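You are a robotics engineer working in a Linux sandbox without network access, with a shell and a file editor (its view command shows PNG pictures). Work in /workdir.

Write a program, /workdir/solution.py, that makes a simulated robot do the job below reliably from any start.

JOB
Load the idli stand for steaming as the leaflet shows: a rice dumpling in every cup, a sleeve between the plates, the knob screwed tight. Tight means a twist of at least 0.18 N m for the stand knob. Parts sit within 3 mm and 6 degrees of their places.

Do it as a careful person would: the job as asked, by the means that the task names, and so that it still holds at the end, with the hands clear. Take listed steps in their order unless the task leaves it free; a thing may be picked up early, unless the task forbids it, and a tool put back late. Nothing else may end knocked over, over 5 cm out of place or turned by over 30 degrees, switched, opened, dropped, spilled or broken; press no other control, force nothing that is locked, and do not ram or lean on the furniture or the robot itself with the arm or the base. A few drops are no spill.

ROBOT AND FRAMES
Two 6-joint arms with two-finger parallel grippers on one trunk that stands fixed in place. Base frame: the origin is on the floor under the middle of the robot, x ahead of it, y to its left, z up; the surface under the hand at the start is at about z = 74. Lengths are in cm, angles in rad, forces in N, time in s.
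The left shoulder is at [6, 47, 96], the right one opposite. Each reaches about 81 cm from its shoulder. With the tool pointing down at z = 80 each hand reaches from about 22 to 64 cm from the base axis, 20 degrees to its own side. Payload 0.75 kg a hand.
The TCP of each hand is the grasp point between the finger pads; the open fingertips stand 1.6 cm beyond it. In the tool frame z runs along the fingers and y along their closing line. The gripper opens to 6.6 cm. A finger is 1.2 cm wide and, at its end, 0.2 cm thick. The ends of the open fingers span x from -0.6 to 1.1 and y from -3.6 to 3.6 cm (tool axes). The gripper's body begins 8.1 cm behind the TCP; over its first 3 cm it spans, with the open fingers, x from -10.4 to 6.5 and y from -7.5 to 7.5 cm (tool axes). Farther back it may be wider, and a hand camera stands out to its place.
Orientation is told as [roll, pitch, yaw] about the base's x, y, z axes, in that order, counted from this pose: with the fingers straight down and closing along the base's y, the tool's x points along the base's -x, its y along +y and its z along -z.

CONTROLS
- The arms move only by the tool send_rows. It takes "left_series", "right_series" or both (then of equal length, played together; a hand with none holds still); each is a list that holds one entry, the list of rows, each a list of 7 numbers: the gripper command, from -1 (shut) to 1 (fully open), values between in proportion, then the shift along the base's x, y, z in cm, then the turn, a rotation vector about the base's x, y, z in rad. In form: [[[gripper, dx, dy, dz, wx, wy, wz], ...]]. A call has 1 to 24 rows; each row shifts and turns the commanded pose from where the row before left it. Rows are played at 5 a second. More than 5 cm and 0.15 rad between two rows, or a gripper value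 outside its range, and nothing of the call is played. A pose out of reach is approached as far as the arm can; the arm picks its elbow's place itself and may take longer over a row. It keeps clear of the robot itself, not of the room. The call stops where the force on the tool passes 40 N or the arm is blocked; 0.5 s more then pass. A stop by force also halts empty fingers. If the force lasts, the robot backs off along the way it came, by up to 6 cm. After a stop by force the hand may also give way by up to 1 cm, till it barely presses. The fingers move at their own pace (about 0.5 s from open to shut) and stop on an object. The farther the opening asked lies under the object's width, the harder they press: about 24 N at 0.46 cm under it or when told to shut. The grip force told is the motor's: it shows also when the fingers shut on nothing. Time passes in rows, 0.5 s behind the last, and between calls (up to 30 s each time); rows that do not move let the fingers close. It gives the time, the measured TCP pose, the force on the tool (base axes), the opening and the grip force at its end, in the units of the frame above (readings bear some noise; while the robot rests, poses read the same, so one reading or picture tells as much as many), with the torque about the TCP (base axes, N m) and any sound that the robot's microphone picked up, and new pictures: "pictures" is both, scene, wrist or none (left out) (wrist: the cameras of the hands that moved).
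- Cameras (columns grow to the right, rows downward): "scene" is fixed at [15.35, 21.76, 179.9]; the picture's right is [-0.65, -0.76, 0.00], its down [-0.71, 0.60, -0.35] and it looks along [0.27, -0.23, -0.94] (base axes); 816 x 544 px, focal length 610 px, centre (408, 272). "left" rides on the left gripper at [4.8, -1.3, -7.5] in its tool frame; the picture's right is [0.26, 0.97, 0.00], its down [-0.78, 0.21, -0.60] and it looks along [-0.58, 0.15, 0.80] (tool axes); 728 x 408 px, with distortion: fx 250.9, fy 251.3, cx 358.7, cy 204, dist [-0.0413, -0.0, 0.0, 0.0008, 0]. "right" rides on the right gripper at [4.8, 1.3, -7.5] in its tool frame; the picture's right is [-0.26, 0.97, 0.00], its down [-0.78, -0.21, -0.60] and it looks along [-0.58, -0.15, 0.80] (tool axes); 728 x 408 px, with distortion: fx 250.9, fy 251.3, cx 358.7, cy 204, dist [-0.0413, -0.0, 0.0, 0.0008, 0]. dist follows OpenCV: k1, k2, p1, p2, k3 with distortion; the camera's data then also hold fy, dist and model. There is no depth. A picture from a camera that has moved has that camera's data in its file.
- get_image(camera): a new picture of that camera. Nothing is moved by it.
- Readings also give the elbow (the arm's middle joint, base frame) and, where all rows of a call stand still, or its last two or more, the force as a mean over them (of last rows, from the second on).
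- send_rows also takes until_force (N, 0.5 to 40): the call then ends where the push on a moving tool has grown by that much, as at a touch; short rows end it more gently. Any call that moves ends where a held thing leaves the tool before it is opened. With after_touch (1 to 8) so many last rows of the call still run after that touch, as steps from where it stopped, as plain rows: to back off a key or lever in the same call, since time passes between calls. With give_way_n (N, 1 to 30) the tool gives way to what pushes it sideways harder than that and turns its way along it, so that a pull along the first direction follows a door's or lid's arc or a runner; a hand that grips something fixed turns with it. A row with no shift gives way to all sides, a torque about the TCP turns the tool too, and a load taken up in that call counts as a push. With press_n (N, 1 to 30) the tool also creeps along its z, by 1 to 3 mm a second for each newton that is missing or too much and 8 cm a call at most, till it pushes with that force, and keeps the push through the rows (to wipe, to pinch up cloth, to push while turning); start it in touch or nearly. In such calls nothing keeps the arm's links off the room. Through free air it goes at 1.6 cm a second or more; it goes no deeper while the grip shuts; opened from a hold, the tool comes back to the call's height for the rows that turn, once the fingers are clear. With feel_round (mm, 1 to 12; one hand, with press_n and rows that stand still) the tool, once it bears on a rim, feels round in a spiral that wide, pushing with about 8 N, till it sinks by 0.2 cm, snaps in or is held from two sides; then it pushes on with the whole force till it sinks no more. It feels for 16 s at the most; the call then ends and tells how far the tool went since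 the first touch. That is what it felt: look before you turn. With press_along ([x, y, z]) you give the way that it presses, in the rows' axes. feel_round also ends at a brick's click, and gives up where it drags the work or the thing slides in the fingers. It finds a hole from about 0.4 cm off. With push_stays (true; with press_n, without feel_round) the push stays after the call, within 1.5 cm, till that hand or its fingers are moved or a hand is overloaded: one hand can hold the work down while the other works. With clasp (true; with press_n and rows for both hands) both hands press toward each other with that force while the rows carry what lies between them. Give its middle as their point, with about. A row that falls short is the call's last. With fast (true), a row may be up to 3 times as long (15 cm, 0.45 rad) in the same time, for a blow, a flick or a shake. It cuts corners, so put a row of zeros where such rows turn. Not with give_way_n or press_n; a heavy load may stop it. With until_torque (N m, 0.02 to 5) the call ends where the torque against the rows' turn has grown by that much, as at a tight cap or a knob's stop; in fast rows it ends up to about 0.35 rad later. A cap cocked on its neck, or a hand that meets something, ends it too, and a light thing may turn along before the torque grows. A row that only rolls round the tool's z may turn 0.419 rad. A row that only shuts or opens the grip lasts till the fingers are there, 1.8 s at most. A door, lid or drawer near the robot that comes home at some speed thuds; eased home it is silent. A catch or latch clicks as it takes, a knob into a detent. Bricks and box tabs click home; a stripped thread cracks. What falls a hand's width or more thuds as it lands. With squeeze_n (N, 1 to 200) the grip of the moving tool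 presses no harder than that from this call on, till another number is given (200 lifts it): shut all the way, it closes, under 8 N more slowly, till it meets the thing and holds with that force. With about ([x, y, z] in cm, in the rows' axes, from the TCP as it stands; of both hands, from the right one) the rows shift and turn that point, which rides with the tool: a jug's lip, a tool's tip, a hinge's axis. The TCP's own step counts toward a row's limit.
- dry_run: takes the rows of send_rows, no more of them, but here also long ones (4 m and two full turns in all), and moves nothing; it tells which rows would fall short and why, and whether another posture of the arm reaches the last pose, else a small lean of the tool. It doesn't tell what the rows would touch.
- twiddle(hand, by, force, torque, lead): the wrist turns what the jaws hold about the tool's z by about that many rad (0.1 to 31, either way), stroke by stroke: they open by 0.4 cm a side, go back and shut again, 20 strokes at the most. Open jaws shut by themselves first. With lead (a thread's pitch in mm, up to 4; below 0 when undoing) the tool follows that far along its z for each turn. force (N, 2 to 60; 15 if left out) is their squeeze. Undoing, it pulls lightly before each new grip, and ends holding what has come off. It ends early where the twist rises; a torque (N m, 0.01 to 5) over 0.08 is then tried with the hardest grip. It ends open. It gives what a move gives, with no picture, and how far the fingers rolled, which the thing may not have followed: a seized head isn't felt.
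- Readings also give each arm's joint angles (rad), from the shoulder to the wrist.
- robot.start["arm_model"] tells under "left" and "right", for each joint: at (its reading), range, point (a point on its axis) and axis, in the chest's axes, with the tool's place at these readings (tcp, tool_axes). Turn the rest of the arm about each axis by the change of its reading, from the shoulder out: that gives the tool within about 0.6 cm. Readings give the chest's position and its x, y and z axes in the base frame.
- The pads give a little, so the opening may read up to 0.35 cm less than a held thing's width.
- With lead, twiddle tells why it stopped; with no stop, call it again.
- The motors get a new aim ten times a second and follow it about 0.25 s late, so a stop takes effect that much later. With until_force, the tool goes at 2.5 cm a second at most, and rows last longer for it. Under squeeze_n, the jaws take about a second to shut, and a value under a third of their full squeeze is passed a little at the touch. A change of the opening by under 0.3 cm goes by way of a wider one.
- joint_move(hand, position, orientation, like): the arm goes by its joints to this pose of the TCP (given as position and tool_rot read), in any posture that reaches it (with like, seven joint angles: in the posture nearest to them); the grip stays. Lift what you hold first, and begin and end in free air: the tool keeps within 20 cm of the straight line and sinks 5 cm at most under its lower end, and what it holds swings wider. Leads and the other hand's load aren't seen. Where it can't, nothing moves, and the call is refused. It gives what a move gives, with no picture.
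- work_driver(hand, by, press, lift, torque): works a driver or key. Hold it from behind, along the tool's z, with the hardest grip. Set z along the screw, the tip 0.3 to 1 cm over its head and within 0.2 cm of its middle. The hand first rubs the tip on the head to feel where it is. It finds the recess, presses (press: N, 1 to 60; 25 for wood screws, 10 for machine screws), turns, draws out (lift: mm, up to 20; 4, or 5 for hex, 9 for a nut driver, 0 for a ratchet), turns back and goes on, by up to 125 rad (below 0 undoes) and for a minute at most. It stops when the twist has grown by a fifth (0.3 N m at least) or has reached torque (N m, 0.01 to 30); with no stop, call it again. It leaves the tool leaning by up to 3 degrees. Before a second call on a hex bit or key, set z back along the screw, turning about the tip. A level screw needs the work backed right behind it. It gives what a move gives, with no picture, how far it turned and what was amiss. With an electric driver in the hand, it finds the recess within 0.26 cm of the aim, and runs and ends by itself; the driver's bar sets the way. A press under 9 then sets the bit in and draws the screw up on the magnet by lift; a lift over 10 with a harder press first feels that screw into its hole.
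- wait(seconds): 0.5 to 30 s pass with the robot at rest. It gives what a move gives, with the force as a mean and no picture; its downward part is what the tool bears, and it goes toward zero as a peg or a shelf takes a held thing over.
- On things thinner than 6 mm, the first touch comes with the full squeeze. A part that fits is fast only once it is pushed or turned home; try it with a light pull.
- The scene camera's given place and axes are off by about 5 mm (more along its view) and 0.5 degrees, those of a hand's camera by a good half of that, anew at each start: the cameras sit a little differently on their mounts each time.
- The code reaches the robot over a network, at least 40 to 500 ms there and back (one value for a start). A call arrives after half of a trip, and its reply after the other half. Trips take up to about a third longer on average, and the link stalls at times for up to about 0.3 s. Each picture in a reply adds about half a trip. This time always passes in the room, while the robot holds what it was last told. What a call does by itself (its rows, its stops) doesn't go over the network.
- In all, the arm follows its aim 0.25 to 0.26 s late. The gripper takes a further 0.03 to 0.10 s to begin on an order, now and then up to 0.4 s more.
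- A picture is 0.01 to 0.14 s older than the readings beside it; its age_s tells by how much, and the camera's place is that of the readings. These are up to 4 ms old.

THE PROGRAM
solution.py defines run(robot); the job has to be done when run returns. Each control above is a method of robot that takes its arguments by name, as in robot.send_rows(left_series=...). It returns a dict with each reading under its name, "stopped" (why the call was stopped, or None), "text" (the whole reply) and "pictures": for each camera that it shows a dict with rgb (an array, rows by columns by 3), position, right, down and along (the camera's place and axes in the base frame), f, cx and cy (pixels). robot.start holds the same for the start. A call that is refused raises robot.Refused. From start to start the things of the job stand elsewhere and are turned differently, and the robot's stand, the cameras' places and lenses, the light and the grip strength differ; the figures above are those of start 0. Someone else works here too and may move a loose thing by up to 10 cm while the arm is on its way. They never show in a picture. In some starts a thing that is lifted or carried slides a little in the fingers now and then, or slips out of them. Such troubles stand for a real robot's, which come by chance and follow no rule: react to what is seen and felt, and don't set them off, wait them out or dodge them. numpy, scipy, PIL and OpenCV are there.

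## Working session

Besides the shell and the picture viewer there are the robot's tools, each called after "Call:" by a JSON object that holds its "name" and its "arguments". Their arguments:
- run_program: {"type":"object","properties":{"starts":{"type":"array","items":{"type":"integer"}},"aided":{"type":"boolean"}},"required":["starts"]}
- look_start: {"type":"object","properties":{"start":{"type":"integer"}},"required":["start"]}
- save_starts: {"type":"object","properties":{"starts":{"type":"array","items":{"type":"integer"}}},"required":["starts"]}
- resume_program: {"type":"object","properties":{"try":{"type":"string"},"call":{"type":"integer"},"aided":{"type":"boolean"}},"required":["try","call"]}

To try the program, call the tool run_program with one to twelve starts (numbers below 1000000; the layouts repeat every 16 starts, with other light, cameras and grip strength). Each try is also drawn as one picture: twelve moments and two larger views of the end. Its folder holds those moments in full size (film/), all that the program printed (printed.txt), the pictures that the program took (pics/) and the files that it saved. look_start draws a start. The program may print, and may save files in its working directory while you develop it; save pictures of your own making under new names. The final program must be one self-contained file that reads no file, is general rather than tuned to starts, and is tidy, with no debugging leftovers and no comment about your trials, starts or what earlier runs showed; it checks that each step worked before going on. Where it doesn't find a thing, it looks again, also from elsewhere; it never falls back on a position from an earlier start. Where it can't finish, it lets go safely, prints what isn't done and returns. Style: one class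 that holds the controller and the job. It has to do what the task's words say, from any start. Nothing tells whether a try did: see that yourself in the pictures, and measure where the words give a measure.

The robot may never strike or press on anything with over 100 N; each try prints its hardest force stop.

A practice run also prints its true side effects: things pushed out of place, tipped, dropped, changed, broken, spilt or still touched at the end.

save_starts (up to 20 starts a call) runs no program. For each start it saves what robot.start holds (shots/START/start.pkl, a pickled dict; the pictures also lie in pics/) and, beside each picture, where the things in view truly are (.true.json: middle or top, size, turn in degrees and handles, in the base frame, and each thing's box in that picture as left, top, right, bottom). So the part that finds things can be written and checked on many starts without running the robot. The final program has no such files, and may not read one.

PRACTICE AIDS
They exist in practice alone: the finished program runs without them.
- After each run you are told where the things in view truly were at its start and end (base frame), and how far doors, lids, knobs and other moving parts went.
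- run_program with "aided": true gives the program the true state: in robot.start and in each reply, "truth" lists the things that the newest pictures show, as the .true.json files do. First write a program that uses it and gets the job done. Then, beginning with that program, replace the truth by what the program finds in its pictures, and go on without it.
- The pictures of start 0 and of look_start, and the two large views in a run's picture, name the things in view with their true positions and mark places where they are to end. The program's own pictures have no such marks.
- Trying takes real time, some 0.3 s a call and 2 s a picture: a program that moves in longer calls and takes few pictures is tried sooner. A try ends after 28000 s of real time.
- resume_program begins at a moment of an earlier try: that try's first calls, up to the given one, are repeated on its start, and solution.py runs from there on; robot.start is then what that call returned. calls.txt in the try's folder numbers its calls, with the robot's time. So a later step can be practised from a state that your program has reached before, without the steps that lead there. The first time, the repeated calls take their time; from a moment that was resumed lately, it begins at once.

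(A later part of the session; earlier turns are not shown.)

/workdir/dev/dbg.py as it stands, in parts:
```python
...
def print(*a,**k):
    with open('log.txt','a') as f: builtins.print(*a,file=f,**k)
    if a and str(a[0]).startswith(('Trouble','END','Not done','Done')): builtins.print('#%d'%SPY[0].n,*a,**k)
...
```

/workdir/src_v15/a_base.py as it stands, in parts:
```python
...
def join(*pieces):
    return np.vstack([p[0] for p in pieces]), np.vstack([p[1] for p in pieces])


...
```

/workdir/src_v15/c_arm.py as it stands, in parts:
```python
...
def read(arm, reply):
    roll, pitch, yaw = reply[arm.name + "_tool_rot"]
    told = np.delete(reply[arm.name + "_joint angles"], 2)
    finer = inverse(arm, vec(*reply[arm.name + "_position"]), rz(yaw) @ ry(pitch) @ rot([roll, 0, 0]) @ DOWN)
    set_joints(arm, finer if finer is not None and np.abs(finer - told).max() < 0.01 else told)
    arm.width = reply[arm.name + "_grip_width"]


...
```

View /workdir/dev/ends045.png

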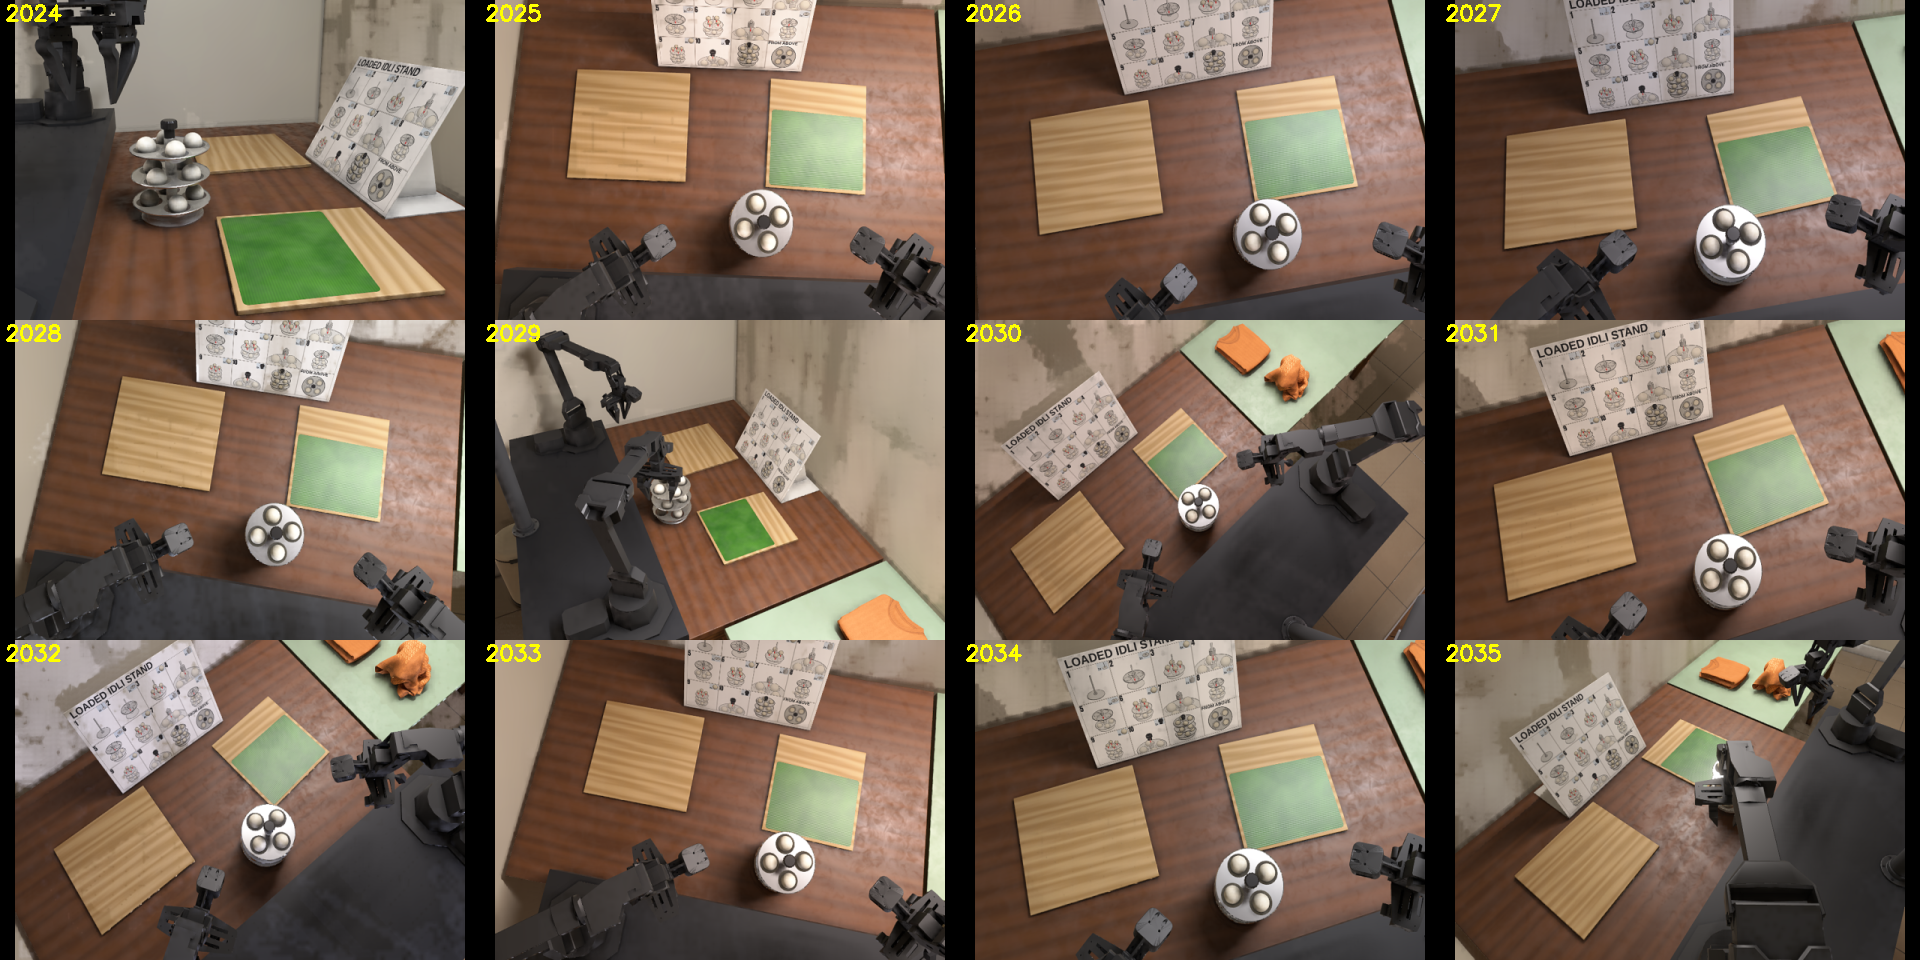

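```bash
cd /workdir; python3 - <<'E'
import cv2,glob,numpy as np,os
rows=[]
for s,n in ((2027,497),(2030,298),(2034,228),(2034,295)):
    F=sorted((int(os.path.basename(f).split('_')[0]),f) for f in glob.glob(f'runs/045_start{s}/pics/*.png'))
    b=[f for f in F if f[0]<n][-1:]; a=[f for f in F if f[0]>n][:3]; ims=[]
    for k,f in b+a:
        im=cv2.resize(cv2.imread(f),(480,300),interpolation=cv2.INTER_AREA); im=(255*(im/255.)**.8).astype(np.uint8)
        cv2.putText(im,f'{s} #{k} (stop {n-1})',(5,20),0,.6,(0,255,255),2); ims.append(im)
    rows.append(np.hstack(ims))
    L=open(f'runs/045_start{s}/calls.txt').read().split('\n'); print(s,' | '.join(L[b[0][0]-1:n]))
cv2.imwrite('dev/stops045.png',np.vstack(rows))
E
```

```text
2027 493 1107.6 s send_rows | 494 1109.6 s send_rows | 495 1111.4 s send_rows | 496 1115.2 s send_rows | 497 1116.7 s wait
2030 297 646.1 s send_rows | 298 647.7 s wait
2034 226 508.2 s send_rows | 227 509.4 s send_rows | 228 510.9 s wait
2034 294 652.8 s send_rows | 295 654.3 s wait
```

View /workdir/dev/stops045.png

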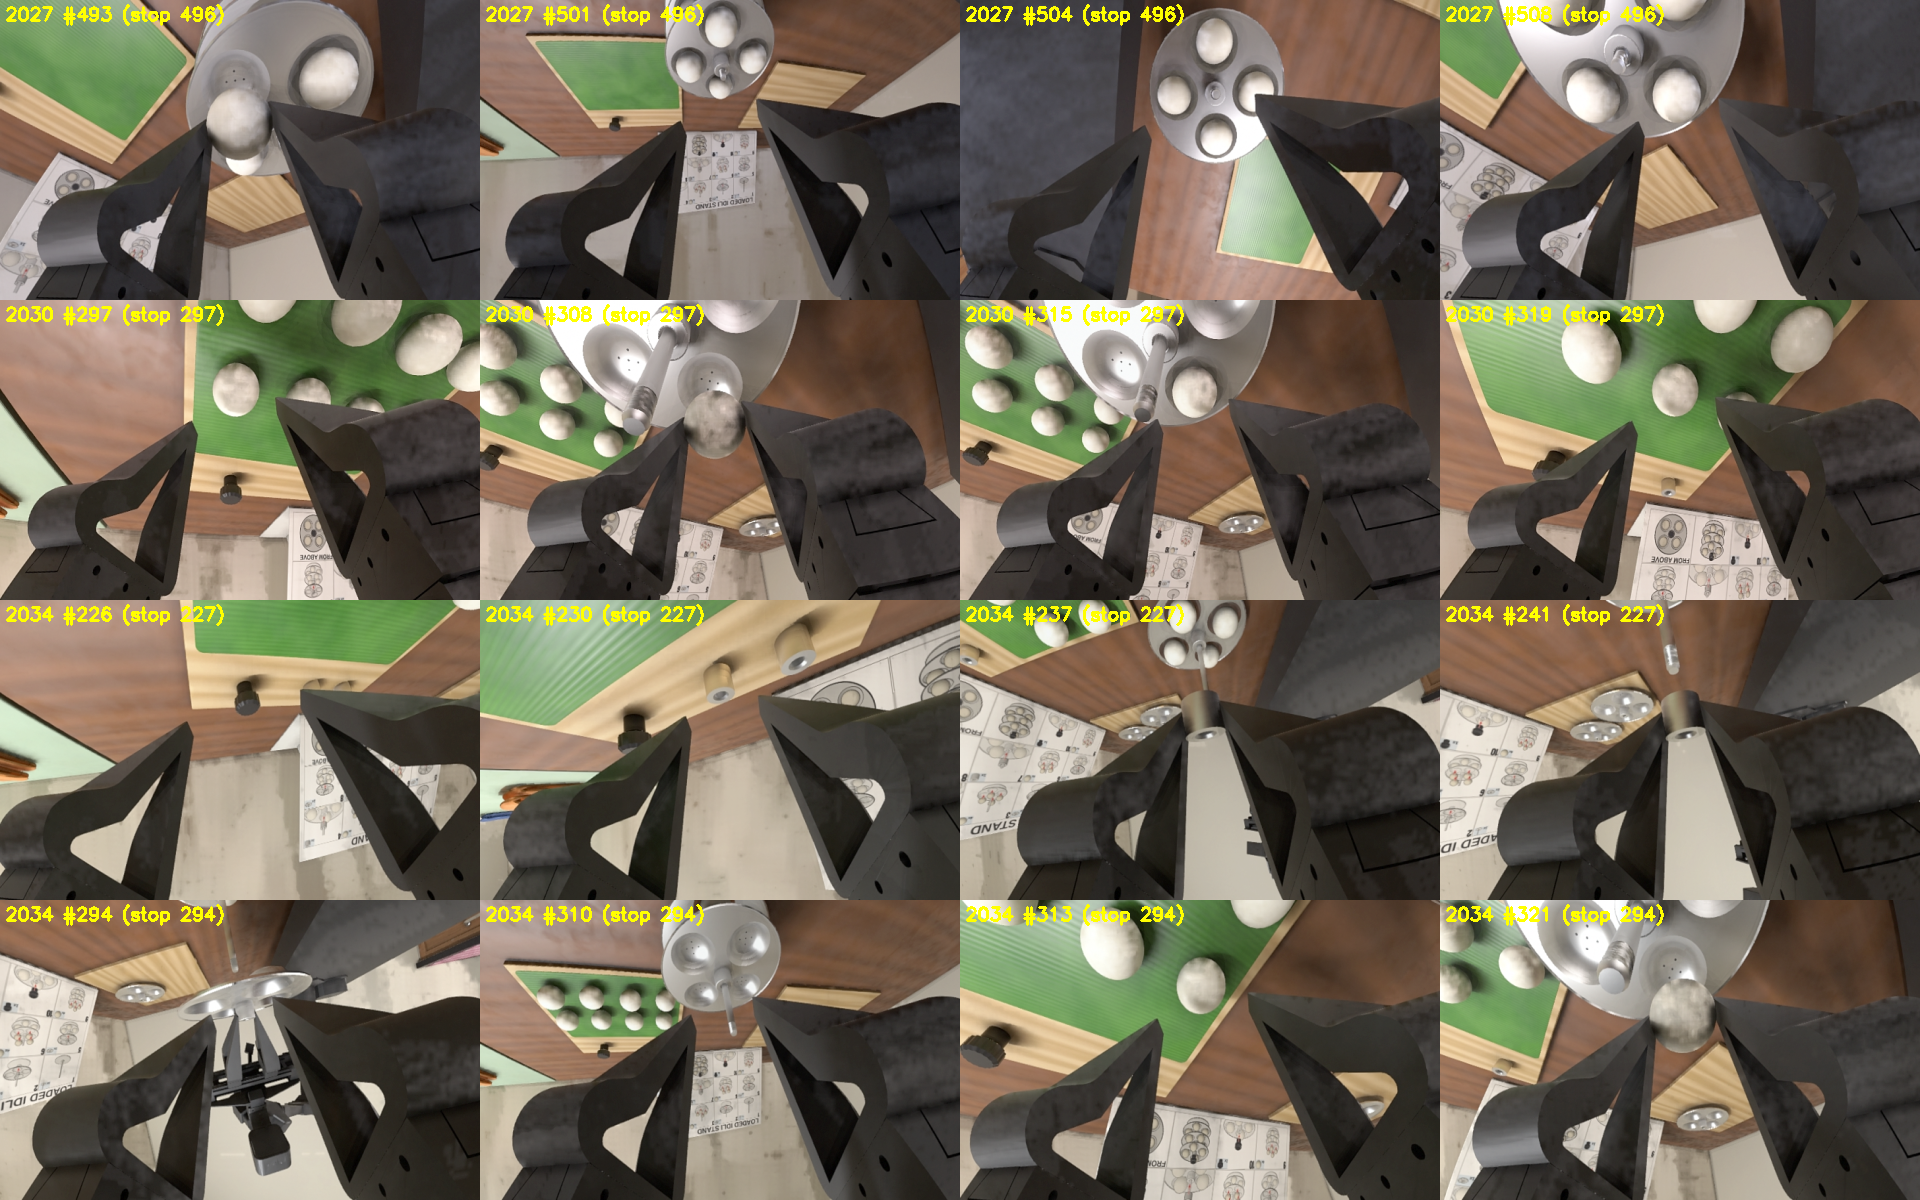

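```bash
cd /workdir; python3 - <<'E'
import cv2,glob,numpy as np,os
rows=[]
for s,n in ((2027,497),(2030,298),(2034,228),(2034,295)):
    F=sorted((int(os.path.basename(f).split('_')[0]),f) for f in glob.glob(f'runs/045_start{s}/pics/*.png')); F=[f for f in F if f[0]]
    L=[l for l in open(f'runs/045_start{s}/calls.txt').read().split('\n') if l]
    G=[int(l.split()[0]) for l in L if 'get_image' in l]
    print(s,len(F),len(G),len(L),G[:4],[f[0] for f in F[:4]],G[-1],F[-1][0])
    P=list(zip(G,F)); b=[p for p in P if p[0]<n][-1:]; a=[p for p in P if p[0]>n][:3]; ims=[]
    for k,(m,f) in b+a:
        im=cv2.resize(cv2.imread(f),(480,300),interpolation=cv2.INTER_AREA); im=(255*(im/255.)**.8).astype(np.uint8)
        cv2.putText(im,f'{s} call {k} (stop {n-1})',(5,20),0,.6,(0,255,255),2); ims.append(im)
    rows.append(np.hstack(ims)); print('  ',' | '.join(L[b[0][0]-1:n]))
cv2.imwrite('dev/stops045.png',np.vstack(rows))
E
```

```text
2027 118 118 711 [3, 5, 7, 9] [3, 6, 9, 11] 706 766
   488 1097.6 s get_image | 489 1099.6 s send_rows | 490 1102.0 s send_rows | 491 1103.8 s send_rows | 492 1105.7 s send_rows | 493 1107.6 s send_rows | 494 1109.6 s send_rows | 495 1111.4 s send_rows | 496 1115.2 s send_rows | 497 1116.7 s wait
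2030 127 127 740 [3, 5, 7, 9] [4, 7, 10, 12] 735 793
   292 636.4 s get_image | 293 638.2 s send_rows | 294 640.6 s send_rows | 295 643.1 s send_rows | 296 644.9 s send_rows | 297 646.1 s send_rows | 298 647.7 s wait
2034 118 118 703 [3, 5, 7, 9] [3, 6, 9, 11] 698 754
   222 500.7 s get_image | 223 502.7 s send_rows | 224 505.0 s send_rows | 225 506.4 s send_rows | 226 508.2 s send_rows | 227 509.4 s send_rows | 228 510.9 s wait
2034 118 118 703 [3, 5, 7, 9] [3, 6, 9, 11] 698 754
   289 641.6 s get_image | 290 643.5 s send_rows | 291 645.9 s send_rows | 292 648.3 s send_rows | 293 650.1 s send_rows | 294 652.8 s send_rows | 295 654.3 s wait
```

View /workdir/dev/stops045.png

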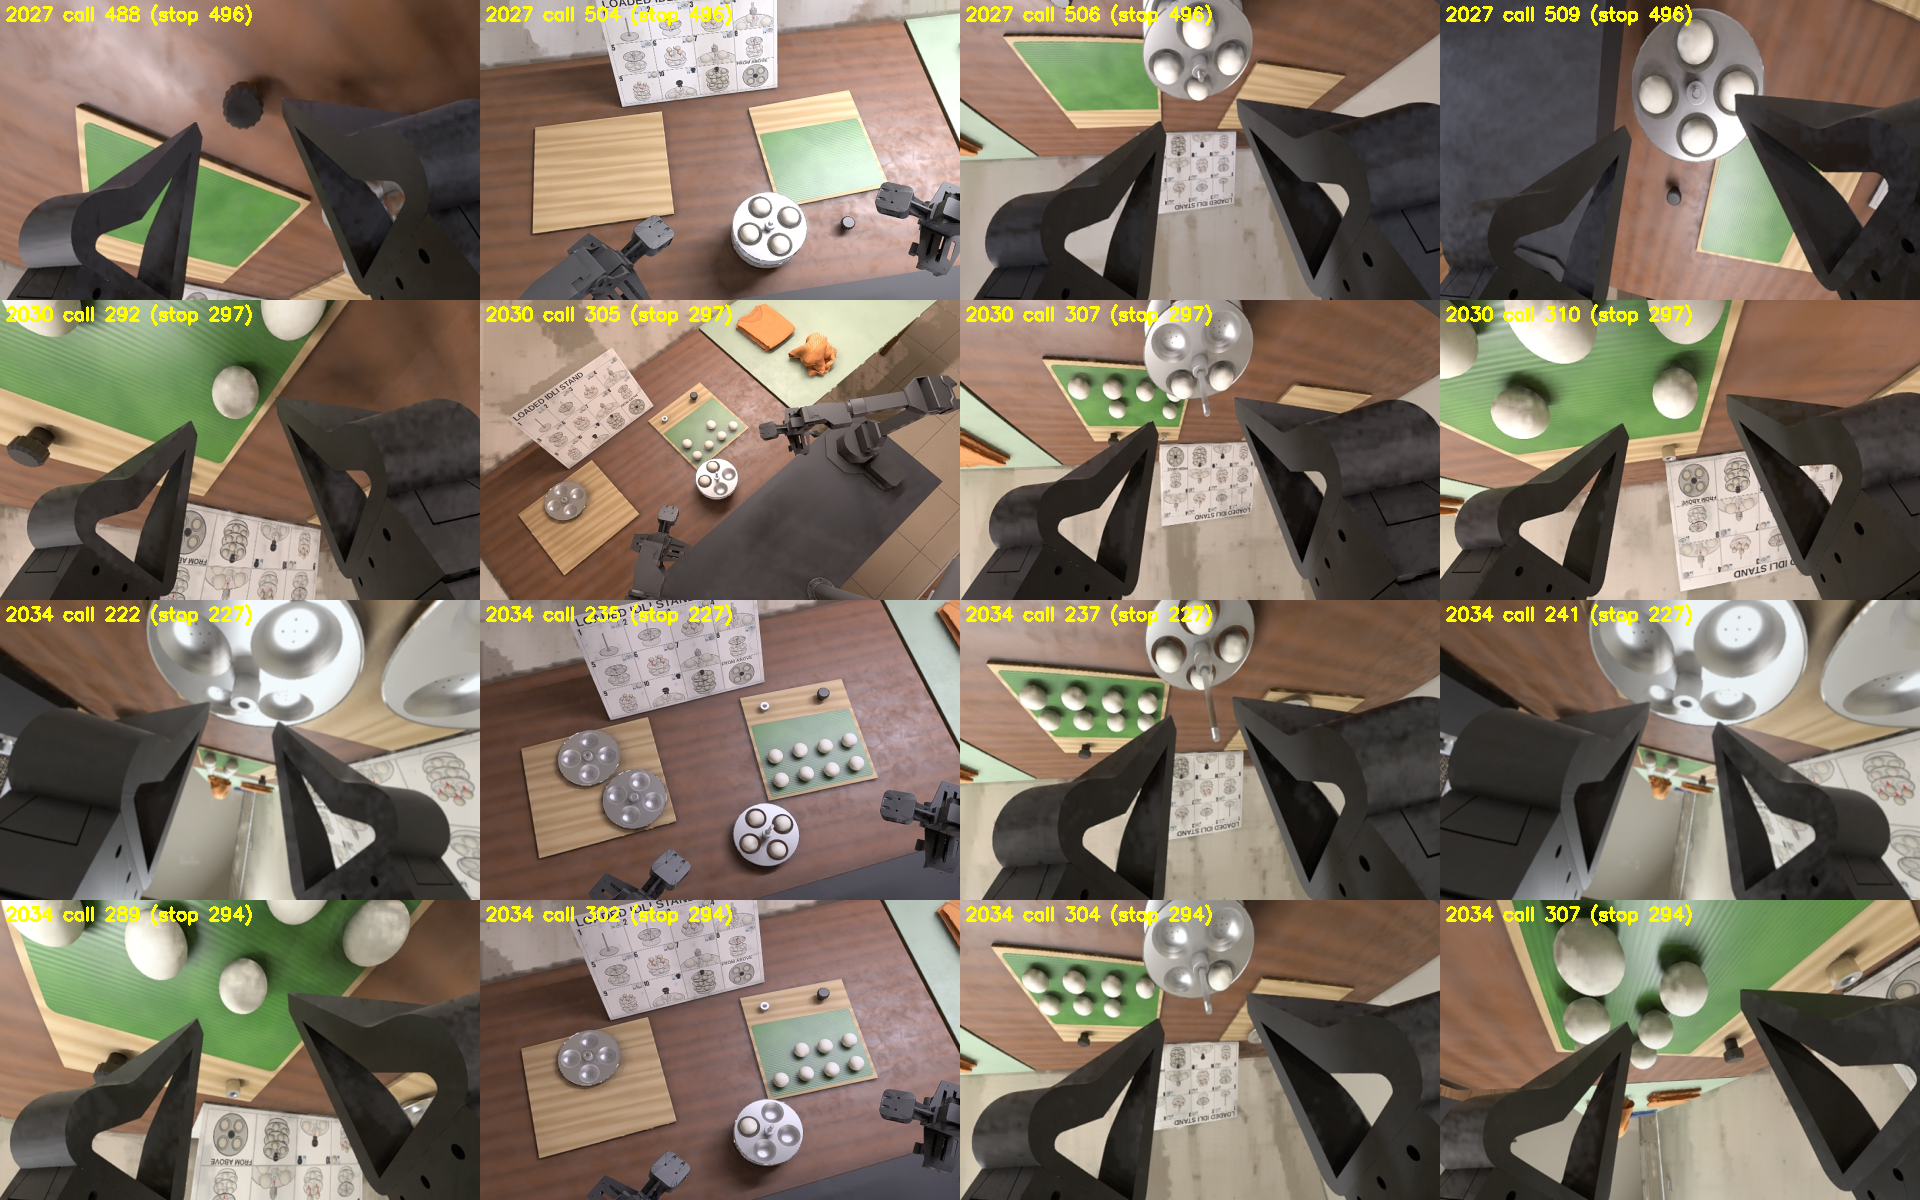

